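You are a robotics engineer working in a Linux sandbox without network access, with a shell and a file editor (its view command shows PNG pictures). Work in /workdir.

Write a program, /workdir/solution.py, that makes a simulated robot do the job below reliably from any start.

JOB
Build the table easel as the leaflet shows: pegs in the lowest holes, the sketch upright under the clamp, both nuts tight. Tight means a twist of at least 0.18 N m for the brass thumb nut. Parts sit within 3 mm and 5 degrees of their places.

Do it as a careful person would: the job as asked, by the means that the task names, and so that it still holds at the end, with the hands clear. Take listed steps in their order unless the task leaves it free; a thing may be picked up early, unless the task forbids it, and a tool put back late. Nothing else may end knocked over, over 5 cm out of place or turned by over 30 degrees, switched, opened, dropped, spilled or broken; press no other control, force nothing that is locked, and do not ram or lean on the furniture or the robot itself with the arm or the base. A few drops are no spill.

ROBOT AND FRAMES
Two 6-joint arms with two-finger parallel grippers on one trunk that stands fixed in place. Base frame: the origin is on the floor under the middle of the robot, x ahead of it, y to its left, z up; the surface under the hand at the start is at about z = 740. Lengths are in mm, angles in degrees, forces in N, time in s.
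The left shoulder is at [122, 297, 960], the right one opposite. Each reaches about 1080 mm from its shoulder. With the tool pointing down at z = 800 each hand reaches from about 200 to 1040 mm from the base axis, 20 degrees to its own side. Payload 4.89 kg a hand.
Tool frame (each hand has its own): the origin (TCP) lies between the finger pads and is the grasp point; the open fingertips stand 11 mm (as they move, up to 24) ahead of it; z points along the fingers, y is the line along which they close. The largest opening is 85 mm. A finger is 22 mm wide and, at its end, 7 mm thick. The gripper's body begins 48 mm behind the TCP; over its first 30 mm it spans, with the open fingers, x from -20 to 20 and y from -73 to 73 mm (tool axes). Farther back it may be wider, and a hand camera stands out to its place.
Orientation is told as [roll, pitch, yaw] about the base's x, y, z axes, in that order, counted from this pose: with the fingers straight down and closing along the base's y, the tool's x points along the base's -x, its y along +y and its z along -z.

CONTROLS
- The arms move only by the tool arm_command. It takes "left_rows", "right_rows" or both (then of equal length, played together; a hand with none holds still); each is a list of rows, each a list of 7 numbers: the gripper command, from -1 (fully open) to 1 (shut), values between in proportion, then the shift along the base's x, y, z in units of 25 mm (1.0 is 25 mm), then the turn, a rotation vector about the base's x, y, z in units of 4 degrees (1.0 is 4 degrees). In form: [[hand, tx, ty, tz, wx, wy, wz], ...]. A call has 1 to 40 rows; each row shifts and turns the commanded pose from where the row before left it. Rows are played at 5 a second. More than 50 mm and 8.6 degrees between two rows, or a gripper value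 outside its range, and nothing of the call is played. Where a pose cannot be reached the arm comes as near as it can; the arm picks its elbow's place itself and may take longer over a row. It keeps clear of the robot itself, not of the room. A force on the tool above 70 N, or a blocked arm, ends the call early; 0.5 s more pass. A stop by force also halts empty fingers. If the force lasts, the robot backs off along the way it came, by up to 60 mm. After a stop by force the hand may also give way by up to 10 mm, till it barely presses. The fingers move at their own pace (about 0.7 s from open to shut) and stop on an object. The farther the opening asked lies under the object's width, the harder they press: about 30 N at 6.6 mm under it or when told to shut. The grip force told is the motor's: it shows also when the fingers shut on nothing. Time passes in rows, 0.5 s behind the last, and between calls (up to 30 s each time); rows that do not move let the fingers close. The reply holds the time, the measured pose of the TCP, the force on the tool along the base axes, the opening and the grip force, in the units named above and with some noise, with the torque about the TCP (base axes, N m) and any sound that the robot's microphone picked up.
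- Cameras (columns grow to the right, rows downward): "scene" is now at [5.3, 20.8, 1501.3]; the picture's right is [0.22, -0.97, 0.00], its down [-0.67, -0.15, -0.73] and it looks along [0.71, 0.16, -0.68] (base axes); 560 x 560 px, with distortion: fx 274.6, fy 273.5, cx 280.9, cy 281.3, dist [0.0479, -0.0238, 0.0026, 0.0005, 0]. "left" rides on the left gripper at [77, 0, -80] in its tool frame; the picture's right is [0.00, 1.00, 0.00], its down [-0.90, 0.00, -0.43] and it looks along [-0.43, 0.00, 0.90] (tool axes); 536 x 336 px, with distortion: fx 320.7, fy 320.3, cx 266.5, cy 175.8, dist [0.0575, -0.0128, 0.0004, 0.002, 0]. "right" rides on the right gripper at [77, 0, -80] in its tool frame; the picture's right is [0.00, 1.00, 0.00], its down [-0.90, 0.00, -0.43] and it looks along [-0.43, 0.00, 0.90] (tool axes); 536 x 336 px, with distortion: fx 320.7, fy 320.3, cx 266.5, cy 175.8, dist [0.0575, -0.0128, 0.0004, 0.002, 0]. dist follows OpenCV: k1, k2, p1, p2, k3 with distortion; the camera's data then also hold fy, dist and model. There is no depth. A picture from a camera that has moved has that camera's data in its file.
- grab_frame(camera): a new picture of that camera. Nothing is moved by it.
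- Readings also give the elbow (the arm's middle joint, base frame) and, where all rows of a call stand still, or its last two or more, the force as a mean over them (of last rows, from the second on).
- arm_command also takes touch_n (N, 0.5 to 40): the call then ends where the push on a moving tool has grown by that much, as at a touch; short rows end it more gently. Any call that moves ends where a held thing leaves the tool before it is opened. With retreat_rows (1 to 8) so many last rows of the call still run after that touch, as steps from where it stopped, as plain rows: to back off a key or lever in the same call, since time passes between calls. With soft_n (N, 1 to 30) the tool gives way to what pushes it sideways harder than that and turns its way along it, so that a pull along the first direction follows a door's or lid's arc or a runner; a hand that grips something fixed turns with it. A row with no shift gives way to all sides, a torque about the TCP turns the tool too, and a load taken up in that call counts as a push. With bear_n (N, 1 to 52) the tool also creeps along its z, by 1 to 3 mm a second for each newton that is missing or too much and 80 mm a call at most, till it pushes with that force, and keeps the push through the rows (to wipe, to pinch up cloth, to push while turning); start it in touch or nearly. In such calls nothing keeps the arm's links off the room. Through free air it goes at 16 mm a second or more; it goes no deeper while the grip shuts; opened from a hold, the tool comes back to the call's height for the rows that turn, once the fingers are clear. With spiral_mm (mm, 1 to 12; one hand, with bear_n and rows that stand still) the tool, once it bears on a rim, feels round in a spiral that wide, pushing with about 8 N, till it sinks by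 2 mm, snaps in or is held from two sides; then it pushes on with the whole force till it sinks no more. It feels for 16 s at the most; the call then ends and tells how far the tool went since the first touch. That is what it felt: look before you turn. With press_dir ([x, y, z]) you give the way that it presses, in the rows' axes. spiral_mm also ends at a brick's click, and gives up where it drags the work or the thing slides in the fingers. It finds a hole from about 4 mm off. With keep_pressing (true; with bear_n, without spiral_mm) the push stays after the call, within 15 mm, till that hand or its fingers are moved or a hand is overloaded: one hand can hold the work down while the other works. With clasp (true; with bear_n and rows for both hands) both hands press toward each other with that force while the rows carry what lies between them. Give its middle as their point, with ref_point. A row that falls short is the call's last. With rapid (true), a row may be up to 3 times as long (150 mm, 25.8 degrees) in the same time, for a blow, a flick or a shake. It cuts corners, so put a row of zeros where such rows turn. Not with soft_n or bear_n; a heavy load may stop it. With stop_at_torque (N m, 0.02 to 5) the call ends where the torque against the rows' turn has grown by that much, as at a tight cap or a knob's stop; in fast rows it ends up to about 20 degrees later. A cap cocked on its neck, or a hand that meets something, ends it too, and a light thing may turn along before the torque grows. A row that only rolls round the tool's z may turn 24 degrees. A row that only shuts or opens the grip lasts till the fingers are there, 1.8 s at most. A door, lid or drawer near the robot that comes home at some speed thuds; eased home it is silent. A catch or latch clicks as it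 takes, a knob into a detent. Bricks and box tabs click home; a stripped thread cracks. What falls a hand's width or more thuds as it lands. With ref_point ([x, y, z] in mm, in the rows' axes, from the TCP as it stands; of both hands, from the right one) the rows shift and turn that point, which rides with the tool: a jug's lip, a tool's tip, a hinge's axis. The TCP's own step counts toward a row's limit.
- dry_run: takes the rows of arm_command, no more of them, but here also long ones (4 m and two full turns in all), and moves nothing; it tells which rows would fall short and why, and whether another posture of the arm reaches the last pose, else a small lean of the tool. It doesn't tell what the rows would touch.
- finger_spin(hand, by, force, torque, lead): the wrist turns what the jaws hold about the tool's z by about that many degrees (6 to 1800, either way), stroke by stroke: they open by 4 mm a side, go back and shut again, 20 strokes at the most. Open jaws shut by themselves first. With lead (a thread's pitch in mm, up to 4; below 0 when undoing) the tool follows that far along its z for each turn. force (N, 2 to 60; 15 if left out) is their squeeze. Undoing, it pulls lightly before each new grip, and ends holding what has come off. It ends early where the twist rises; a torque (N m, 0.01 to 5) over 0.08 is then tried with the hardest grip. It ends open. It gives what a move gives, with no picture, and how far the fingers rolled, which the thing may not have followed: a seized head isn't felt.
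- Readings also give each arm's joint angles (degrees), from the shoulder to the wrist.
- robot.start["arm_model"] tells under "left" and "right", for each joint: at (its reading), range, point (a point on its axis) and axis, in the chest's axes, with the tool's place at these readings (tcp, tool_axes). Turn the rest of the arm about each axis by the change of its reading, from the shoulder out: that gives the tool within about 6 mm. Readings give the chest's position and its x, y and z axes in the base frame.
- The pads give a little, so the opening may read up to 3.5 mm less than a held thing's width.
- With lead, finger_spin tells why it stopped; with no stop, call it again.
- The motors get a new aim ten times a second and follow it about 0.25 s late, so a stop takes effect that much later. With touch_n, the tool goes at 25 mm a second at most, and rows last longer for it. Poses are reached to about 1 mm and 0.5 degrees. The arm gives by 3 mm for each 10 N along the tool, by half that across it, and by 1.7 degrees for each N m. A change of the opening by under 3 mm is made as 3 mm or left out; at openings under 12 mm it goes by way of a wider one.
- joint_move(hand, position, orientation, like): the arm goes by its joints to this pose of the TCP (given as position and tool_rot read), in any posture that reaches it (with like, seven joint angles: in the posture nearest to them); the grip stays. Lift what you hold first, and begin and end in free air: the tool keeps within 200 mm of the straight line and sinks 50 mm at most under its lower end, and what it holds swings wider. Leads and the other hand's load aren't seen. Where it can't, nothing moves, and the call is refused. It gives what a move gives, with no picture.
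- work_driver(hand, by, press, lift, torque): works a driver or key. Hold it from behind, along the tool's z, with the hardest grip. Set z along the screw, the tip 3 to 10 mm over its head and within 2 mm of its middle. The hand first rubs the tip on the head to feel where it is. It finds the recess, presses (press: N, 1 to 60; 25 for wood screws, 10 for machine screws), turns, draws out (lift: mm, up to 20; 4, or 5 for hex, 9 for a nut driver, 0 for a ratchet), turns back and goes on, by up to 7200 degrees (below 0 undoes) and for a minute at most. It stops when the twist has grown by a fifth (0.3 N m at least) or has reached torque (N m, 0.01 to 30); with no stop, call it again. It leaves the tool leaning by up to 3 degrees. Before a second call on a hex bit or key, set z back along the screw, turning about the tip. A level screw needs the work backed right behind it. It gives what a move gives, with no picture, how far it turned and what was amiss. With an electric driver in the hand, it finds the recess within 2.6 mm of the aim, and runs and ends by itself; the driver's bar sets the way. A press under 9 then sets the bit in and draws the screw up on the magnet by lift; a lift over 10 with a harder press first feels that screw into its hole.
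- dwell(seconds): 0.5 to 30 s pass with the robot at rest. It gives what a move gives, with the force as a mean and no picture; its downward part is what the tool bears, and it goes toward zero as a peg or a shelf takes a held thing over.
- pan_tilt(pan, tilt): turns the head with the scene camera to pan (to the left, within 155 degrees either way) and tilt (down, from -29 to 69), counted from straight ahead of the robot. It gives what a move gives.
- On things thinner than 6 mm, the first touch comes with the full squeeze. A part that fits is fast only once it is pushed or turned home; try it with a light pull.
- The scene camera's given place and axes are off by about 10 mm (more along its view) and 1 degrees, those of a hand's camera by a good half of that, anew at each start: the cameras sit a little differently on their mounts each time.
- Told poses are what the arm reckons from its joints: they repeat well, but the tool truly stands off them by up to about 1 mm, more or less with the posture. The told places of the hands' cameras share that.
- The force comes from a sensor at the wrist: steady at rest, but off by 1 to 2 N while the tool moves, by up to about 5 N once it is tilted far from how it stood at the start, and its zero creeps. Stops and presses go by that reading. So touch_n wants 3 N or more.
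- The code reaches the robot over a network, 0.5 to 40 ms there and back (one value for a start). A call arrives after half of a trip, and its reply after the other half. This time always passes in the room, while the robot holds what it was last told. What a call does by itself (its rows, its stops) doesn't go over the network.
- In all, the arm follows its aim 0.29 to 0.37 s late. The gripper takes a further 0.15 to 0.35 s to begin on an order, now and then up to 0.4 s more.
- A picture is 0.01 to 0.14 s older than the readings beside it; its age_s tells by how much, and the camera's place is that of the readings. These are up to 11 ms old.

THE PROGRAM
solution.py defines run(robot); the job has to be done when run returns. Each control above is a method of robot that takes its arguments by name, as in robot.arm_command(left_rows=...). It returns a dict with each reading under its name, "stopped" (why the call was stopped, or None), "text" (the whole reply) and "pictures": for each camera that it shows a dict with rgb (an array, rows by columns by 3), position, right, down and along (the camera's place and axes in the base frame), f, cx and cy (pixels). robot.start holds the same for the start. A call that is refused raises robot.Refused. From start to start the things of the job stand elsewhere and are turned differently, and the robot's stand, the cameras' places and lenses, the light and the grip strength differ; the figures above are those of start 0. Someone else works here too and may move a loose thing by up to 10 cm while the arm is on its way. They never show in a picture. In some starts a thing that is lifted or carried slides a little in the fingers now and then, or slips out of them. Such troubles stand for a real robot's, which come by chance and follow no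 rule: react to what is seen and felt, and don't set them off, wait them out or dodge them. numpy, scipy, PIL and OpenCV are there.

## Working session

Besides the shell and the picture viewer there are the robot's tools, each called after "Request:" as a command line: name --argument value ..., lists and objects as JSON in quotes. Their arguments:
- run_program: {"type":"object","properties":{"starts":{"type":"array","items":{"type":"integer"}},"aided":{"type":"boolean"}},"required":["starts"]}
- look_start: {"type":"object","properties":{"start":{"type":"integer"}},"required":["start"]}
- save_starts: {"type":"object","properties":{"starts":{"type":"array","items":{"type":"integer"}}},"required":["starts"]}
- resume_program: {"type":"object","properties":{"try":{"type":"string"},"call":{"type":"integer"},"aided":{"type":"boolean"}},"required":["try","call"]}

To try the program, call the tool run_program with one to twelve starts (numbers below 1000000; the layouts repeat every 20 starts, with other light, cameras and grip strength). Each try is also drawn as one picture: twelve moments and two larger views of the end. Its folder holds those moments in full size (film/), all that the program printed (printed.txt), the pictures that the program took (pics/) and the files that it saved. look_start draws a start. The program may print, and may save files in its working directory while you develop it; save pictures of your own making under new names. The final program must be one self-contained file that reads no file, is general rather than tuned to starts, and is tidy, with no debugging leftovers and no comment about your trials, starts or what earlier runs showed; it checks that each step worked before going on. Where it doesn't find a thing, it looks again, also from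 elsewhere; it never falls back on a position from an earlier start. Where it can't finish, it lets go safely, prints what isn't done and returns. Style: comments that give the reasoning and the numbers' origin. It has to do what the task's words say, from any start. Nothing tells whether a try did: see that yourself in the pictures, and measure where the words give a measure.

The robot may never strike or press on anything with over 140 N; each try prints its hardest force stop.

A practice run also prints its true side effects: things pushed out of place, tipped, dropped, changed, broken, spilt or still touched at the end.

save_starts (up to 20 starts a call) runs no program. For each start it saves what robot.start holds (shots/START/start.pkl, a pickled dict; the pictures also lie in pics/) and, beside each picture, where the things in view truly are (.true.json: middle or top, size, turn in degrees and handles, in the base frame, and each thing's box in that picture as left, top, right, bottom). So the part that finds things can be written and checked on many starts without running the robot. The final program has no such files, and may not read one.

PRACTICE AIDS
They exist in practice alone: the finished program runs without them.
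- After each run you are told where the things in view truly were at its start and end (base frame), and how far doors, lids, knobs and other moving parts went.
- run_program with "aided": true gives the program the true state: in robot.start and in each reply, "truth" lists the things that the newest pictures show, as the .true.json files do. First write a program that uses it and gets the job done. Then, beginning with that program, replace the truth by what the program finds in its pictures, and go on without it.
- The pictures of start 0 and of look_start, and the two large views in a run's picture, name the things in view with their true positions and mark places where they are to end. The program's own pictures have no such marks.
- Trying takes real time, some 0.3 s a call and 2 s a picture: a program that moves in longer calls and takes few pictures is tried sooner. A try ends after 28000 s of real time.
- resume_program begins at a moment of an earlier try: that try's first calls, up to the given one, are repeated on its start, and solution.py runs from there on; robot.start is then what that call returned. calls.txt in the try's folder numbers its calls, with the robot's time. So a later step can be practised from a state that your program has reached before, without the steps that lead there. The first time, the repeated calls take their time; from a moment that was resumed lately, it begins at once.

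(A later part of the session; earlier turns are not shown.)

```bash
cd /workdir/dev; wc -l p*.py x_dev.py; cat p9_job.py | sed -n 1,420p
```

```text
    90 p1_geometry.py
    99 p2_shapes.py
   156 p3_parts.py
   151 p4_fit.py
   210 p5_arm.py
   171 p6_room.py
   254 p7_sight.py
   281 p8_hands.py
   728 p9_job.py
    34 x_dev.py
  2174 total


# ---------------------------------------------------------------------------
# The job.
# ---------------------------------------------------------------------------
# The leaflet's steps: each part, and its place in the base's frame.
STEPS = [("upright", FEET @ shift(side * SPAN)) for side in (1, -1)]
STEPS += [("peg", EASEL @ shift(side * SPAN, 8, LOW_HOLE) @ rx(90)) for side in (-1, 1)]
STEPS += [("ledge", EASEL @ shift(0, 0, LEDGE_Z)),
          ("canvas", EASEL @ shift(0, -16.5, LEDGE_Z + BOARD)),
          ("clamp", EASEL @ shift(0, 0, LEDGE_Z + BOARD + CANVAS[2])),
          ("rail", EASEL @ shift(0, 0, POST))]
STEPS += [(kind, EASEL @ shift(side * SPAN, 0, POST + BOARD + z)) for kind, z in (("washer", 0), ("nut", 2)) for side in (-1, 1)]
STEPS += [("cup", RECESS @ shift(0, 0, -11))]
COUNTS = collections.Counter(kind for kind, _ in STEPS)
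MOVABLE = list(COUNTS)
LIGHT = ("upright", "peg", "ledge", "clamp", "rail", "cup")     # these may be laid aside

# How a part goes home along its own z. gates: how far from its place it must pass a rim, the
# first where it meets its mates; stop: how far from its place the fingers must leave it;
# push: the force that shows that it is home, in N; looks: where it is held while the camera
# measures the mates, as (away from the camera, towards the front, over the first gate). A part
# hides what is under it, so it is held aside; a board so far that both studs show.
# retreat: how far the hand backs straight off afterwards; at the top it has little reach left.
Fitting = collections.namedtuple("Fitting", "gates stop push looks retreat", defaults=[45])
FITTINGS = {
    "upright": Fitting([SOCKET_DEPTH], 0, 20, [(0, 0, 25), (0, 0, 5)]),
    "peg": Fitting([16], 0, 26, [(0, 0, 25), (0, 0, 5)]),
    "ledge": Fitting([STUD_TIP - LEDGE_Z, POST - LEDGE_Z], 0, 5, [(0, 42, 25)]),
    "canvas": Fitting([6], 0, 3, [(0, 15, 25)]),
    "clamp": Fitting([49, 21, 6], 0, 6, [(0, 55, 25), (70, 55, 25)]),
    "rail": Fitting([STUD_TIP - POST], 0, 6, [(0, 40, 25), (70, 40, 25)]),
    "washer": Fitting([10], 5.3, 3, [(0, 0, 27), (24, 36, 14), (24, -36, 14), (22, 0, 14)], 32),
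    "nut": Fitting([8], 5.3, 3, [(0, 0, 27), (24, 24, 14), (24, -24, 14)], 30),
    "cup": Fitting([11, 7], 0, 9, [(0, 0, 40)]),
}
# Where a part is tried again when it lands on a rim, in mm from the first aim. The narrowest
# lead-in, a stud's, catches it from 1.2 mm off, so these leave no gaps.
PROBES = [(0, 0)] + [(1.9 * np.cos(a), 1.9 * np.sin(a)) for a in np.radians([0, 180, 60, 240, 120, 300])]

# The camera's x, y (to the arm's own side) and height over the table, the tool's pitch and
# yaw, and the opening. Together the two arms' views cover the table from several sides.
SURVEY = [(560, 420, 540, 15, 0, 85), (730, 400, 500, -5, 0, 50), (780, 440, 450, 5, -75, 85),
          (680, 90, 490, -5, 0, 85), (540, 70, 520, 15, 0, 50), (620, 40, 450, 5, 70, 85)]
# Close views of a thing: the tool's pitch and yaw, the distance for the base, and the opening.
CLOSE_UPS = [(0, 0, 400, 85), (-25, 70, 330, 60), (-30, 0, 280, 85), (-10, -45, 360, 60), (10, -90, 400, 85)]


class Job(Hands):
    def __init__(self, robot):
        super().__init__(robot)
        self.base = None
        self.block_x = None     # the way that the small parts' block points
        self.doubted = set()    # kinds that a hand has had trouble with: they may lie any way
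        self.flaws = []         # what is built in, but not as it should be

    def built(self, kinds=None):
        return [t for t in self.things if t.place is not None and (kinds is None or t.kind in kinds)]

    def move_easel(self, move):
        for thing in self.built():
            thing.pose = move @ thing.pose

    def missing(self, kind):
        return COUNTS.get(kind, 1) - sum(t.kind == kind for t in self.things)

    # -- Looking ------------------------------------------------------------
    @contextlib.contextmanager
    def minding(self, things):
        """For a while, keep the arms clear of these too."""
        self.things += things
        try:
            yield
        finally:
            self.things = [t for t in self.things if t not in things]

    def tour(self, round_number):
        """Views of the whole table; each further round takes them from other places. What
        stands there may be unknown, so the arms stay over the canvas and the leaflet."""
        dx, dy, dyaw = ((0, 0, 0), (-50, 70, 25), (20, -70, -25))[round_number % 3]
        views = []
        with self.minding([Thing("unknown", shift(x, 0, self.table), plain_shape((depth, 1600, height)))
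                           for x, depth, height in ((600, 400, 140), (1100, 640, 275))]):
            for arm in self.arms:
                self.park(self.other(arm))
                for x, y, height, pitch, yaw, arm.opening in SURVEY:
                    tool = rz(arm.sign * (yaw + dyaw)) @ ry(pitch) @ DOWN
                    eye = np.array([x + dx, arm.sign * (y + dy), self.table + height])
                    views += self.view_from(arm, moved(tool, eye - (tool @ CAMERA)[:3, 3]))
        return views

    def view_from(self, arm, tool):
        """A list of one view, or of none if the arm cannot get there."""
        poses = self.route(arm, tool)
        return [] if poses is None or arm.play(poses) else [arm.look()]

    def close_ups(self, arm, centre, scale=1.0):
        self.park(self.other(arm))
        views = []
        for pitch, yaw, distance, arm.opening in CLOSE_UPS:
            tool = rz(-arm.sign * yaw) @ ry(pitch) @ DOWN
            views += self.view_from(arm, moved(tool, centre - apply(tool @ CAMERA, (0, 0, scale * distance))))
        return views

    def first_sight(self, views):
        """Learn the table's tints, and the cameras' mounts from the base, which way round
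        ever its edges fit best."""
        for arm in self.arms:
            # The table top is the least red thing in view, and fills about half of it.
            tints = np.vstack([v.tints()[~v.blind & (v.rgb[..., 0] < 250)] for v in views if v.arm is arm])
            arm.teal = np.median(tints[tints[:, 0] < np.percentile(tints[:, 0], 15) + 0.1], 0)

        def best(arm, guesses):
            results = []
            for guess in guesses:
                arm.mount = CAMERA
                results.append((*calibrate(arm, [v for v in views if v.arm is arm], guess), arm.mount))
            return max(results, key=lambda result: result[1], default=(None, 0, CAMERA))

        # A camera that sees little of the base may settle on wrong edges, so it starts once
        # more from where the other one has found it.
        guesses = [place @ under for _, place, under in Plan(views, self.table).candidates("base", False)]
        results = [best(arm, guesses) for arm in self.arms]
        surer = max(results, key=lambda result: result[1])
        results = [result if result is surer else max(result, best(arm, surer[:1]), key=lambda result: result[1])
                   for arm, result in zip(self.arms, results)] if guesses else results
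        log("first sight", min(r[1] for r in results), [(untwist(inv(CAMERA) @ m), b[2, 3], e) for b, e, m in results])  #DEV
        if min(edges for _, edges, _ in results) < 0.65 or gap(results[0][0], results[1][0])[0] > 10:
            raise Trouble("the base is not in sight")
        for arm, (_, _, mount) in zip(self.arms, results):
            arm.mount = mount
        for view in views:
            view.hang()
        self.table = np.mean([base[2, 3] for base, _, _ in results])
        self.base = Thing("base", surer[0])
        self.base.place = shift()
        self.things = [self.base]

    def survey(self, round_number):
        """Find the easel and all loose things anew: from afar those that lie as the kit is
        laid out, and then the others close up."""
        views = self.tour(round_number)
        if self.base is None:
            self.first_sight(views)
        plan = Plan(views, self.table)
        if self.top is None:
            self.top = plan.top
        self.find_easel(plan)
        self.things = self.built() + self.loose("holder")
        for thing in self.built():
            plan.strike_out(thing)
        for kind in (k for k in LOOKS if k not in self.doubted and LOOKS[k][0] != BRASS):
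            for _ in range(self.missing(kind)):
                for merit, _, pose in plan.find(kind, self.solids())[:1]:
                    log("  found", kind, "%.2f" % merit, pose[:3, 3], round(heading(pose[:3, 0])))  #DEV
                    # Of the leaflet, only the foot is sought by colour.
                    if merit > {"leaflet": 0.3, "block": 0.45}.get(kind, 0.6):
                        self.add(plan, kind, pose)
        for kind in (k for k in LOOKS if k in MOVABLE):
            while self.missing(kind) and self.hunt(plan, kind):
                pass

    def find_easel(self, plan):
        fits = []
        for guess in [self.base.pose] + [place @ under for _, place, under in plan.candidates("base", False)]:
            parts = [Thing(t.kind, guess @ t.place) for t in self.built()]
            move, edges = fit(plan.views, parts, guess, FROM_AFAR, (), (14, 8, 4, 2.5))
            fits.append((edges, move @ guess))
        edges, pose = max(fits, key=lambda found: found[0])
        log("  found easel", edges, pose[:3, 3])  #DEV
        if edges < 0.4:
            raise Trouble("the easel is not in sight")
        self.move_easel(pose @ inv(self.base.pose))

    def add(self, plan, kind, pose):
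        """Take note of a found thing, and of those whose places go with it."""
        if kind == "block":     # its edges are the same both ways round, but not its brass, while it has all
            if self.block_x is None:
                self.block_x = max((pose, pose @ rz(180)), key=lambda T: sum(
                    plan.brass(T @ seat) for seat in SEATS["nut"] + SEATS["washer"]))[:3, 0]
            pose = pose if pose[:3, 0] @ self.block_x > 0 else pose @ rz(180)
        self.things = [t for t in self.things if not t.kind == kind == "holder"] + [Thing(kind, pose)]
        plan.strike_out(self.things[-1])
        if kind == "canvas" and 4 < pose[2, 3] - self.table < 12 and pose[2, 2] > 0.99:
            self.add(plan, "holder", moved(pose, (0, 0, -8)))
        for small, seat in ((k, pose @ seat) for k in SEATS for seat in SEATS[k] if kind == "block"):
            move, edges = fit(plan.views, [Thing(small, seat)], seat, (2, 2, 1e-3, 1e-3, 1e-3, 1e-3), self.solids())
            log("  seat", small, edges, plan.brass(seat))  #DEV
            seated = edges > 0.7 if small == "peg" else plan.brass(seat) > 0.35 and small not in self.doubted
            if seated and self.missing(small):
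                self.add(plan, small, move @ seat)

    def hunt(self, plan, kind):
        """Look closely where the far views show something like a thing; True if it is one."""
        leads = [(merit, Thing(kind, pose), [moved(place, (0, 0, self.table - place[2, 3]))])
                 for merit, place, pose in plan.find(kind, self.solids(), anywhere=True)[:4] if merit > 0.3]
        # A peg that lies on the block is as dark as it, and only its edges can show it.
        leads += [(0, Thing("block", t.pose), [t.pose @ shift(x, y) for x in range(-90, 91, 12) for y in range(-42, 43, 12)])
                  for t in self.loose("block") if kind == "peg"]
        for merit, suspect, places in leads:
            pose, views = suspect.pose, []
            arms = sorted(self.arms, key=lambda a: -a.sign * pose[1, 3])
            with self.minding([suspect]):
                for scale, arm in itertools.product((0.6 if suspect.kind in ROUND else 0.9, 1.15), arms):
                    if len(views) < 3:
                        views += self.close_ups(arm, suspect.middle(), scale)
            log("  hunt", kind, merit, suspect.middle(), len(views))  #DEV
            if len(views) > 1:
                merit, pose = locate(views, kind, places, self.solids())
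                log("    close", merit, Thing(kind, pose).middle(), "tilt", np.degrees(np.arccos(pose[2, 2].clip(-1, 1))))  #DEV
                shot("hunt_" + kind, views[0], [Thing(kind, pose)], self.solids())  #DEV
            if merit > (0.62 if len(views) > 1 else 0.75):
                self.add(plan, kind, pose)
                return True
        return False

    def measure(self):
        """Close views of the base fix each camera's mount more exactly than the far ones."""
        heights = []
        for arm in self.arms:
            views, mount = self.close_ups(arm, apply(self.base.pose, (0, 0, 30))), arm.mount
            pose, edges = calibrate(arm, views, self.base.pose, self.solids([self.base]))
            log("measure", arm.side, len(views), edges, untwist(inv(CAMERA) @ arm.mount), pose[:3, 3], heading(pose[:3, 0]))  #DEV
            if edges < 0.6:
                arm.mount = mount
                raise Trouble("the base is not where it was")
            self.base.pose = pose
            heights.append(pose[2, 3])
        for thing in self.things:
            thing.pose = moved(thing.pose, (0, 0, np.mean(heights) - (pose[2, 3] if thing is self.base else self.table)))
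        self.table = np.mean(heights)

    # -- Planning -----------------------------------------------------------
    def station(self, goal, tool, fitting, look=(0, 0, 25)):
        """The tool's pose for one of a fitting's looks; tool is its pose in the part's frame."""
        lengthwise, aside, height = look
        T = goal @ shift(0, 0, fitting.gates[0] + height) @ tool
        front = T[:3, 1] * (-1 if T[:3, 1] @ self.base.pose[:3, 1] > 0 else 1)
        return moved(T, aside * front + lengthwise * np.cross(T[:3, 1], goal[:3, 2]))

    def seatings(self, thing, place):
        """The arms and grips that can seat a thing, each with its best turn of the place."""
        fitting = FITTINGS[thing.kind]
        found = {}
        # The other hand holds the base against a peg, which it cannot if the arms cross.
        for arm in (a for a in self.arms if thing.kind != "peg" or a.sign * place[0, 3] < 0):
            obstacles = self.obstacles(arm, [thing], [self.other(arm).rest])

            def merit(goal, grip):
                way_in = [self.station(goal, grip.tool, fitting, fitting.looks[0])]
                way_in += [goal @ shift(0, 0, h) @ grip.tool for h in np.linspace(fitting.gates[0] + 8, fitting.stop, 4)]
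                # A peg is seen best, and the hand is highest, with the camera straight above it.
                rolled = abs(way_in[0][2, 1]) if thing.kind == "peg" else 0
                if way_in[0][2, 2] > -0.3 or rolled > 0.6:
                    return -np.inf
                room = self.room_along(arm, way_in, obstacles, grip.width, close=True, enough=ENOUGH)
                if room >= ENOUGH:
                    way_out = [way_in[-1] @ shift(0, 0, -d) for d in (0, 20, fitting.retreat)]
                    room = min(room, self.room_along(arm, way_out, obstacles, grip.width + 12, close=True))
                return min(room, AMPLE) - AMPLE + self.ease(arm, way_in[0]) - 12 * rolled if room >= ENOUGH else -np.inf

            known = {}      # many pairs of grip and turn put the tool in the same pose
            for grip, way in itertools.product((g for g in grips(thing.kind) if g.builds), likenesses(thing.kind)):
                key = ((way @ grip.tool).round(3) + 0).tobytes()
                if key not in known:
                    known[key] = merit(self.base.pose @ place @ way, grip)
                if known[key] - grip.cost > found.get((arm, grip), [-np.inf])[0]:
                    found[arm, grip] = Hold(known[key] - grip.cost, arm, grip, None, place @ way)
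        return list(found.values())

    def best_way(self, kind, place):
        """The holds that can seat a part of that kind; and the best of them that can also
        take one where it lies, or None, with that part."""
        if not self.loose(kind):
            raise Trouble("no %s is in sight" % kind)
        among = self.seatings(self.loose(kind)[0], place)
        options = [(hold, thing) for thing in self.loose(kind) for hold in self.holds(thing, thing.pose, among)]
        return among, *max(options, key=lambda option: option[0].merit, default=(None, self.loose(kind)[0]))

    def rehearse(self, base_pose, skip=()):
        """Go through the steps in thought, with the base at that pose. Yields for each the
        room as it will then be and the result of best_way. The skipped things are left out."""
        stage = copy.copy(self)
        stage.base = Thing("base", base_pose)
        stage.things = [stage.base] + [t for t in self.things if t is not self.base and t not in skip]
        for kind, place in STEPS:
            if stage.loose(kind):
                among, hold, thing = stage.best_way(kind, place)
                yield stage, among, hold, thing
                stage.things.remove(thing)
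            stage.things.append(Thing(kind, base_pose @ place))
            stage.things[-1].place = place

    def base_spot(self):
        """Where to build: facing the robot and about 600 mm ahead, as the arms hardly reach
        the nuts beyond 700. Costs are in mm from there. Parts in the way can be laid aside;
        the block, the canvas and the leaflet stay where they are."""
        others = [(t, t.footprint()) for t in self.things if t is not self.base]
        wishes = [(shift(x, y, self.table) @ rz(yaw - 90), 0) for x in range(545, 730, 10)
                  for y in range(-220, 230, 10) for yaw in range(-30, 31, 10)] + [(self.base.pose, -60)]
        options = []
        for pose, cost in wishes:
            x, y, askew = pose[0, 3], pose[1, 3], abs(wrap(heading(pose[:3, 0]) + 90))
            cost += 0.5 * abs(x - 600) + 2 * max(x - 680, 0) + 0.2 * abs(y) + 0.5 * askew + 5 * max(askew - 30, 0)
            centre, size, angle = Thing("base", pose).footprint()
            patch = centre, np.add(size, 0 if pose is self.base.pose else 30), angle
            in_way = [t for t, other in others if overlap(patch, other)]
            if inset(self.top, cv2.boxPoints((centre, size, angle))).min() > 3 and all(t.kind in LIGHT for t in in_way):
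                options.append((cost + 40 * len(in_way), pose, in_way))
        best, tried = (np.inf, None, None), []
        for cost, pose, in_way in sorted(options, key=lambda option: option[0]):
            if cost >= best[0] or len(tried) == 14:
                break
            if all(distance + 2 * angle > 45 for distance, angle in (gap(pose, other) for other in tried)):
                tried.append(pose)
                # The pegs may push the base back by some 8 mm.
                for _, among, hold, thing in self.rehearse(pose @ shift(0, 8), in_way):
                    # A washer laid on the bare table is hard to take up again.
                    cost += 4 * max(-hold.merit - 6, 0) if hold else 1000 if not among else 150 if thing.kind == "washer" else 50
                    if cost >= best[0]:
                        break
                log("  spot", pose[:2, 3], round(heading(pose[:3, 0]) + 90), len(in_way), cost, thing.kind)  #DEV
                best = min(best, (cost, pose, in_way), key=lambda option: option[0])
        if best[1] is None:
            raise Trouble("there is no room for the base")
        return best[1:]

    def place_base(self):
        pose, in_way = self.base_spot()
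        for thing in in_way:
            if not self.shift_to(thing, self.free_spots(thing, [Thing("base", pose).footprint(40)])):
                raise Trouble("the %s cannot be laid aside" % thing.kind)
        if pose is not self.base.pose and not self.shift_to(self.base, [pose]):
            raise Trouble("the base cannot be moved")

    def prepare(self):
        """Move what the growing easel would bar from the hands, while it can still be had."""
        for stage, among, hold, thing in self.rehearse(self.base.pose):
            if hold is None and not stage.holds(thing, thing.pose):
                self.shift_to(thing, self.free_spots(thing, [self.base.footprint(40)]),
                              lambda spot: stage.holds(thing, spot, among))

    # -- Building -----------------------------------------------------------
    def build(self, kind, place):
        """Fetch a part and seat it. One that no grip takes straight there is first laid
        down where one does, or freed of a neighbour."""
        if kind in self.doubted and self.missing(kind) and self.fallen_home(kind, place):
            return
        keep_off = [self.base.footprint(40)]
        for _ in range(4):
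            among, hold, thing = self.best_way(kind, place)
            if hold:
                self.take(thing, hold)
                return self.seat(hold.arm)
            if not among:
                break
            if any(self.shift_to(thing, self.free_spots(thing, keep_off),
                                 lambda spot: self.holds(thing, spot, None if upside_down(thing) else among))
                   for thing in self.loose(kind)):
                continue
            neighbours = [t for thing in self.loose(kind) if not self.holds(thing, thing.pose) for t in self.loose()
                          if t is not thing and t.kind in LIGHT and self.holds(thing, thing.pose, but=[t])]
            if not any(self.shift_to(t, self.free_spots(t, keep_off + [t.footprint(30)])) for t in neighbours):
                break
        raise Trouble("no hand can bring a %s to its place" % kind)

    def brace(self, arm, goal, tool):
        """Press the base down for the other hand, which has that pose in a peg's frame: a peg
        takes more force than the 6 N at which the base slides. With 48 N on the plate's front
        half, friction holds 40 N in line with the peg, and 20 N from the plate's far end."""
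        fitting = FITTINGS["peg"]
        busy = [self.station(goal, tool, fitting), goal @ shift(0, 0, -15) @ tool, goal @ tool @ shift(0, 0, -fitting.retreat)]
        obstacles = self.obstacles(arm, [self.base], busy)
        with_base = self.obstacles(arm, (), busy)
        peg_x = apply(inv(self.base.pose), busy[0][:3, 3])[0]
        points = [(x, y) for x in (-108, -75, -45, -15, 15, 45, 75, 108) for y in (-55, -35, -12)
                  if np.hypot(*RECESS[:2, 3] - (x, y)) > 32]
        ways = itertools.product(points, (15, 30, 42), range(0, 360, 30), range(0, 360, 45))
        arm.opening, tried = 0, 0
        for (x, y), lean, towards, roll in sorted(ways, key=lambda way: abs(way[0][0] - peg_x) + 2 * way[1]):
            touch = self.base.pose @ shift(x, y, PLATE + lean / 5) @ rz(towards) @ ry(lean) @ rz(roll) @ shift(0, 0, 24) @ DOWN
            poses = [moved(touch, (0, 0, dz)) for dz in (10, 30, 50)]
            if self.room_along(arm, poses, obstacles, 0, enough=12) < 12 or self.room_along(arm, poses, with_base, 0) < 5:
                continue
            # While the hand presses, its aim lies some 22 mm under the plate's top.
            if not self.guard_allows(arm, [poses[-1], touch, moved(touch, (0, 0, -22))], busy):
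                continue
            poses, tried = self.route(arm, poses[-1]), tried + 1
            if poses is None and tried < 12:
                continue
            if poses is None or arm.play(poses):
                break
            log("  brace", round(peg_x), x, y, lean, towards, roll)  #DEV
            arm.way_out = arm.aim
            arm.line(moved(touch, (0, 0, 8)))
            arm.play([arm.aim] * 10, bear_n=48, press_dir=[0, 0, -1], keep_pressing=True)
            log("  braced", arm.pose[:3, 3] - touch[:3, 3], arm.force)  #DEV
            return
        raise Trouble("the free hand cannot hold the base")

    def sight_easel(self, views):
        """Find what is built so far in new pictures, and return how it has moved."""
        easel = self.built()
        self.move_easel(shift(0, 0, self.table - self.base.pose[2, 3]))

        def trial(x=0, y=0, yaw=0):
            start = self.base.pose @ shift(x, y) @ rz(yaw) @ inv(self.base.pose)
            parts = [Thing(t.kind, start @ t.pose) for t in easel]
            move, edges = fit(views, parts, self.base.pose, CLOSE_UP, self.solids(easel), (14, 8, 4, 2.5))
            return move @ start, edges

        move, edges = trial()
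        if edges < 0.55:    # a push or a nut's twist may have moved it farther than one fit reaches
            starts = itertools.product((-8, 0, 8), (-8, 0, 8), (-4, 0, 4))
            best = max(itertools.starmap(trial, starts), key=lambda found: found[1])
            move, edges = best if best[1] > edges + 0.1 else (move, edges)
        log("  easel", untwist(inv(self.base.pose) @ move @ self.base.pose), edges)  #DEV
        if edges < 0.4:
            shot("lost", views[-1], easel, self.solids(easel))  #DEV
            raise Trouble("the easel is not where it was")
```

```bash
cd /workdir/dev; sed -n 420,728p p9_job.py
```

```text
            raise Trouble("the easel is not where it was")
        self.move_easel(move)
        return move

    def line_up(self, arm, place, views):
        """Measure the load and its mates in the same pictures, so that the camera's own
        errors cancel, and return the pose that the load is to end in."""
        thing = arm.load
        views.append(arm.look())
        if self.in_hand(arm, views[-1]) < 0.3 and len(views) == 1:
            raise Trouble("the %s is not seen in the fingers" % thing.kind)
        views[-1].load = placed(thing.shape, arm.pose @ thing.held)
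        if len(views) == 1:
            self.sight_easel(views)
        mates = sorted(self.built(["upright"]), key=lambda t: gap(t.place, place)[0])
        if thing.kind in ("upright", "cup"):
            mates = [self.base]
        elif thing.kind in ROUND:
            mates = mates[:1]
        for mate in mates:
            # An upright may lean any way within its play, which is 3 mm at its top.
            pivot, sigma = (self.base.pose @ place, (1.5, 1.5, 1, 0.3, 0.3, 0.3)) if mate is self.base else \
                (mate.pose @ shift(0, 0, SOCKET_DEPTH / 2), (1.2, 1.2, 0.7, 0.6, 0.6, 0.3))
            move, edges = fit(views, [mate], pivot, sigma, self.solids([mate, thing]), (10, 5, 2.5))
            mate.pose = move @ mate.pose
            log("  mate", untwist(inv(pivot) @ move @ pivot), edges, "top", apply(inv(self.base.pose @ mate.place) @ mate.pose, (0, 0, POST)) - [0, 0, POST])  #DEV
        shot("line_" + thing.kind, views[-1], mates + [Thing(thing.kind, arm.pose @ thing.held)], self.solids(mates + [thing]))  #DEV
        one, two = (t.pose @ inv(t.place) @ place for t in (mates[0], mates[-1]))
        return one @ twist(untwist(inv(one) @ two) / 2)

    def press(self, arm, goal, fitting, idle):
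        """Go along the goal's z until the push is reached, in short steps at the gates, and
        give way to what pushes or twists the load aside. idle: the force and torque in free
        air. Returns how far the load then is from its place."""
        axes, drag, strains = goal[:3, :3], 0, 0
        for _ in range(80):
            load = arm.pose @ arm.load.held
            left = (inv(goal) @ load)[2, 3]
            force = (arm.force - idle[0]) @ axes
            torque = arm.torque - idle[1] + np.cross(arm.pose[:3, 3] - load[:3, 3], arm.force - idle[0]) / 1000
            log("    ", untwist(inv(goal) @ load), force, torque @ axes, arm.width)  #DEV
            # A snug part's drag is under 9 N at the first rim and grows by up to 2.5 N a mm.
            # At the end, 5 N more than the last drag show that the part is home.
            depth, at_end = fitting.gates[0] - 2 - left, left < fitting.stop + 1.5
            inside = depth > 0 and not at_end
            push = min(fitting.push, drag + 5 if at_end else 9 + 2.5 * max(depth, 0))
            strains += force[2] > push
            if strains > (3 if inside and arm.load.kind == "upright" else 0) or left < fitting.stop - (6 if fitting.stop else 3):
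                break
            if load[:3, 2] @ axes[:, 2] < np.cos(np.radians(4)):    # no fit has that much play: it rides on a rim
                break
            drag = max(force[2], 0) if inside else drag
            step = min(left - gate - 1 for gate in fitting.gates + [-1] if left > gate - 5)
            step = 0 if force[2] > push else np.clip(step, 2.5, np.clip(fitting.gates[0] / 4, 2.5, 18))
            # The arm bends by 0.15 mm a newton sideways; under 1.5 N and 0.08 N m the readings
            # are noise. A part that jams is eased by 4 degrees a N m, twice the arm's own give.
            give = np.where(np.abs(force[:2]) > 1.5, 0.15 * force[:2], 0)
            ease = np.clip(4 * torque, -0.8, 0.8) * (np.abs(torque) > 0.08) * (inside and force[2] > 3)
            about = shift(*load[:3, 3])
            aim = moved(about @ turn(ease) @ inv(about) @ arm.aim, axes @ [*give, -step])
            stopped = arm.line(aim, 4.5, touch_n=push + 4)
            if stopped:
                log("    stopped", stopped, arm.force)  #DEV
                strains += 1
        return (inv(goal) @ arm.pose @ arm.load.held)[2, 3]

    def insert(self, arm, goal, fitting):
        """Press the load home; where it lands on a rim, lift it and try beside that spot."""
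        thing, height = arm.load, fitting.gates[0] + 2
        for tries, (dx, dy) in enumerate(PROBES):
            across = arm.pose[:3, 1]
            aim = moved(goal, dx * np.cross(goal[:3, 2], across) + dy * across)
            arm.settle(aim @ shift(0, 0, height) @ inv(thing.held))
            left = self.press(arm, aim, fitting, (arm.force, arm.torque))
            # Heights are good to 1.5 mm, so the same one again and again may well be the end.
            if left < fitting.stop + 2.5 + 0.2 * tries:
                return
            log("  stuck", dx, dy, left)  #DEV
            height = left + 3
            if min(abs(left - gate) for gate in fitting.gates) > 4.5:
                break
            arm.line(moved(arm.pose, 3 * goal[:3, 2]))
        # A board that is well on the uprights is left to settle: pulled, it would take them along.
        if thing.kind not in ("ledge", "clamp") or left > fitting.gates[1] - 4.5:
            raise Trouble("the %s sticks %.0f mm short of its place" % (thing.kind, left))

    def drive(self, arm, goal, fitting):
        """Press a peg in. Its hole catches it from 0.7 mm off only, finer than the arm steps,
        so from the rim it is felt in. Once 5 mm deep, it holds by itself."""
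        arm.settle(goal @ shift(0, 0, fitting.gates[0] + 2) @ inv(arm.load.held))
        idle = arm.force, arm.torque
        if self.press(arm, goal, fitting, idle) > fitting.gates[0] - 5:
            felt = arm.play([arm.aim] * 5, bear_n=8, spiral_mm=3.5, press_dir=[float(v) for v in -goal[:3, 2]])
            log("  spiral", untwist(inv(goal) @ arm.pose @ arm.load.held), arm.force - idle[0])  #DEV
            if "sank" not in str(felt) or self.press(arm, goal, fitting, idle) > fitting.gates[0] - 5:
                raise Trouble("the peg does not find its hole")

    def poke(self, arm, peg):
        """Push a peg on with the shut fingers' foremost corner. It may take 15 N, and at
        about that it slides in a weak grip."""
        axis, start = peg[:3, 2], arm.aim
        corner = apply(start, (-10 * np.sign(start[:3, 0] @ axis), 0, 23))
        before = moved(start, apply(peg, (0, 0, 48 + 6)) - corner)
        arm.line(moved(start, 12 * axis))
        arm.jaws(0)
        if not arm.line(before, 5, touch_n=6):
            arm.line(moved(before, -30 * axis), 1.2, touch_n=20)
        log("  poked", untwist(inv(before) @ arm.pose), arm.force)  #DEV
        arm.line(moved(arm.pose, 14 * axis), 8)
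        arm.line(moved(start, 12 * axis), 8)
        arm.jaws(26)

    def approach(self, arm, place):
        """Bring the load before its place, and return the pose that it is to end in."""
        thing, fitting = arm.load, FITTINGS[arm.load.kind]
        goal, views = self.base.pose @ place, []

        def station(*look):
            return self.station(goal, inv(thing.held), fitting, *look)

        self.travel(arm, station(fitting.looks[0]))
        if thing.kind == "peg":
            self.brace(self.other(arm), goal, inv(thing.held))
        goal = self.line_up(arm, place, views)
        arm.way_out = station()
        for look in fitting.looks[1:]:
            poses = between(arm.aim, station(look), 12)
            if self.room_along(arm, poses, self.obstacles(arm), close=True) > ENOUGH and not arm.play(poses + poses[-1:]):
                goal = self.line_up(arm, place, views)
        if any(fitting.looks[-1][:2]):
            arm.line(station((0, 0, 10)), 12)
        return goal

    def inspect(self, arm, thing, goal):
        """The pose that a part is to end in, and how far it stands out of it, or None if it is
        not there: by a new picture, and if that does not show it, from other sides too."""
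        thing.pose, views = goal, [arm.look()]
        if thing.kind == "peg":     # the push may have moved the base
            thing.pose = goal = self.sight_easel(views) @ goal
        for look_again in (False, True):
            if look_again:
                self.other(arm).back_out()
                views += self.close_ups(arm, thing.middle())
            pivot = goal @ shift(0, 0, thing.hull()[:, 2].mean())
            trials = [(height, *fit(views, [Thing(thing.kind, goal @ shift(0, 0, height))], pivot, (2, 2, 3, 1, 1, 1), self.solids([thing])))
                      for height in (0, 5, 10)]
            height, move, edges = max(trials, key=lambda trial: trial[2] - 0.02 * trial[0])
            found = move @ goal @ shift(0, 0, height)
            log("  result", untwist(inv(goal) @ found), edges, [round(float(t[2]), 2) for t in trials])  #DEV
            shot("done_" + thing.kind, views[0], [t for t in self.built() if t is not thing] + [Thing(thing.kind, found)])  #DEV
            # In one picture, up to half of an absent part's edges fall on those of its mates.
            if edges > (0.47 if look_again else 0.6):
                return goal, (inv(goal) @ found)[2, 3]
        return goal, None

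    def finish(self, arm, goal, fitting):
        """Tighten the load if it is a nut, else take the push off it, and let go.
        Returns False for a nut that is not tight."""
        tight = arm.load.kind != "nut" or self.screw(arm, goal)
        if arm.load.kind != "nut":
            arm.line(moved(arm.pose, goal[:3, 2] * 0.5))
        self.let_go(arm, arm.pose @ shift(0, 0, -fitting.retreat))
        return tight

    def seat(self, arm):
        """Build the load in, let go, and make sure of it."""
        thing, fitting = arm.load, FITTINGS[arm.load.kind]
        goal = self.approach(arm, arm.hold.place)
        (self.drive if thing.kind == "peg" else self.insert)(arm, goal, fitting)
        tool = inv(thing.held)
        self.make_sure(arm, thing, goal, tool, self.finish(arm, goal, fitting))

    def stand_by(self, arm, thing, tool):
        """Bring the open hand before a part on the easel, to where it backs off after seating it."""
        arm.opening = arm.hold.grip.width + 12
        self.travel(arm, thing.pose @ tool @ shift(0, 0, -FITTINGS[thing.kind].retreat))

    def fallen_home(self, kind, place):
        """Whether a missing part has dropped into its place; then it is made sure of like any other."""
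        thing = Thing(kind, self.base.pose @ place)
        for hold in sorted(self.seatings(thing, place), key=lambda hold: -hold.merit)[:1]:
            arm, thing.pose = hold.arm, self.base.pose @ hold.place
            arm.hold = hold
            self.park(self.other(arm))
            with self.minding([thing]):
                self.stand_by(arm, thing, hold.grip.tool)
                goal, proud = self.inspect(arm, thing, thing.pose)
            if proud is not None:
                self.things.append(thing)
                self.make_sure(arm, thing, goal, hold.grip.tool, tight=kind != "nut")
                return True
        return False

    def make_sure(self, arm, thing, goal, tool, tight):
        """Look at a part that is let go, and if it is short of its place, press it on where it
        is. Pictures tell that to 1.5 mm for a peg, else to 2.5 mm."""
        fitting, helper = FITTINGS[thing.kind], self.other(arm)
        for last in (False, False, True):
            goal, proud = self.inspect(arm, thing, goal)
            if proud is None:
                raise Trouble("the %s is not seen in its place" % thing.kind)
            thing.pose = goal @ shift(0, 0, max(proud, 0))
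            # A washer that hangs on its stud's thread is run down by the nut.
            home = tight and proud < {"peg": 1.5, "washer": np.inf}.get(thing.kind, 2.5)
            if home or last:
                break
            log("  AGAIN", proud, tight)  #DEV
            if gap(arm.aim, thing.pose @ tool)[0] > fitting.retreat + 30:
                self.stand_by(arm, thing, tool)
            arm.way_out = arm.aim
            if thing.kind == "peg":
                if helper.way_out is None:
                    self.brace(helper, goal, tool)
                self.poke(arm, thing.pose)
            elif not arm.line(thing.pose @ tool, 5, touch_n=6):
                arm.jaws(0)
                arm.load, thing.held = thing, inv(tool)
                arm.hold, arm.gripped = arm.hold._replace(source=thing.pose), thing.held
                if thing.kind != "nut":
                    self.press(arm, goal, fitting._replace(push=fitting.push + 4), (arm.force, arm.torque))
                tight = self.finish(arm, goal, fitting)
            arm.back_out()
        if not tight or (proud > 3 and not home):
            self.flaws.append("a %s is %s" % (thing.kind, "%.0f mm short of its place" % proud if tight else "not tight"))
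        thing.place = EASEL @ inv(FEET) @ arm.hold.place if thing.kind == "upright" else arm.hold.place
        for part in self.built():
            part.pose = self.base.pose @ part.place
        helper.back_out()
        self.park(helper)

    def screw(self, arm, goal):
        """The stud's pitch is 1 mm, so the nut takes six turns. It is tightened to 0.28 N m,
        which leaves the sensor's 0.03 N m of noise three times over the 0.18 asked for.
        Returns whether that twist was reached with the nut down on its washer."""
        by = 1800
        for _ in range(8):
            stopped = arm.read(arm.robot.finger_spin(hand=arm.side, by=by, force=20, torque=0.28, lead=float(np.sign(by))))["stopped"]
            arm.aim = arm.pose
            left = (inv(goal) @ arm.pose @ arm.load.held)[2, 3]
            log("    spin", by, left, arm.width, arm.force, arm.torque)  #DEV
            if by > 0 and left < 3 and "rose to the torque asked" in str(stopped):
                return True
            if left < -5:
                break
            # A nut that binds high on its stud sits askew; a turn back frees it.
            by = -360 if stopped and by > 0 and left >= 3 else 1800
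        return False

    # -- After a mishap -----------------------------------------------------
    def clear_hands(self):
        """Back out of close quarters, and put down what a hand still holds."""
        for arm in self.arms:
            if arm.lost:        # it is taken to lie under the hand until it is found again
                self.solids()
                thing, arm.load, arm.lost = arm.load, None, False
                thing.pose = moved(thing.pose, (0, 0, self.table - thing.outline()[:, 2].min()))
            if not arm.load and arm.opening == 0 and arm.width > 1:
                arm.jaws(arm.width + 12)
            arm.back_out()
        for arm in self.arms:
            if arm.load:
                self.park(self.other(arm))
                self.put_away(arm)

    def put_away(self, arm):
        """Set the load down as it lay before: where it came from, or on the bare table."""
        thing, hold = arm.load, arm.hold
        stand_in = Thing(thing.kind, hold.source)
        spots = itertools.chain([hold.source] * (thing.kind != "canvas"), self.free_spots(stand_in, [self.base.footprint(40)]))
        tried = []
        for spot in itertools.islice(spots, 400):
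            if len(tried) < 3 and all(gap(spot, other)[0] > 80 for other in tried) and self.holds(thing, spot, [hold]):
                if self.set_down(arm, spot, doubt=True):
                    return
                tried.append(spot)
        raise Trouble("there is no room to put the %s down" % thing.kind)


def run(robot):
    job = Job(robot)
    tasks = [("setting the base", job.place_base), ("measuring", job.measure), ("making room", job.prepare)]
    tasks += [("fitting the " + kind, functools.partial(job.build, kind, place)) for kind, place in STEPS]
    troubles, unsure = [], True
    DEV["W"], total = job, len(tasks)  #DEV
    if RESUME: del tasks[:restore(job, pickle.loads(base64.b64decode(RESUME)))]; unsure = False  #DEV
    while tasks and troubles.count(tasks[0]) < 6:
        try:
            if unsure:
                job.clear_hands()
                job.survey(len(troubles))
                unsure = False
                checkpoint(job, total - len(tasks))  #DEV
            tasks[0][1]()
            del tasks[0]
            checkpoint(job, total - len(tasks))  #DEV
            if total - len(tasks) >= STOP: return  #DEV
        except Exception as trouble:    # whatever it is, the remedy is to free the hands and look anew
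            print("While %s: %s." % (tasks[0][0], trouble))
            log("TROUBLE", trouble, "" if isinstance(trouble, Trouble) else __import__("traceback").format_exc()); [shot("trouble", a.look(), [t for t in job.things if t.kind in SHAPES]) for a in job.arms if gap(a.pose, a.rest)[0] > 30]  #DEV
            if STRICT: return  #DEV
            troubles, unsure = troubles + tasks[:1], True
            job.doubted.add(job.latest)
    for last_step in [job.clear_hands] + [functools.partial(job.park, arm) for arm in job.arms]:
        try:
            last_step()
        except (Trouble, robot.Refused) as trouble:
            print("While clearing the hands: %s." % trouble)
    undone = job.flaws + [name for name, _ in tasks]
    print("Not done: %s." % "; ".join(undone) if undone else "The easel is built.")
```

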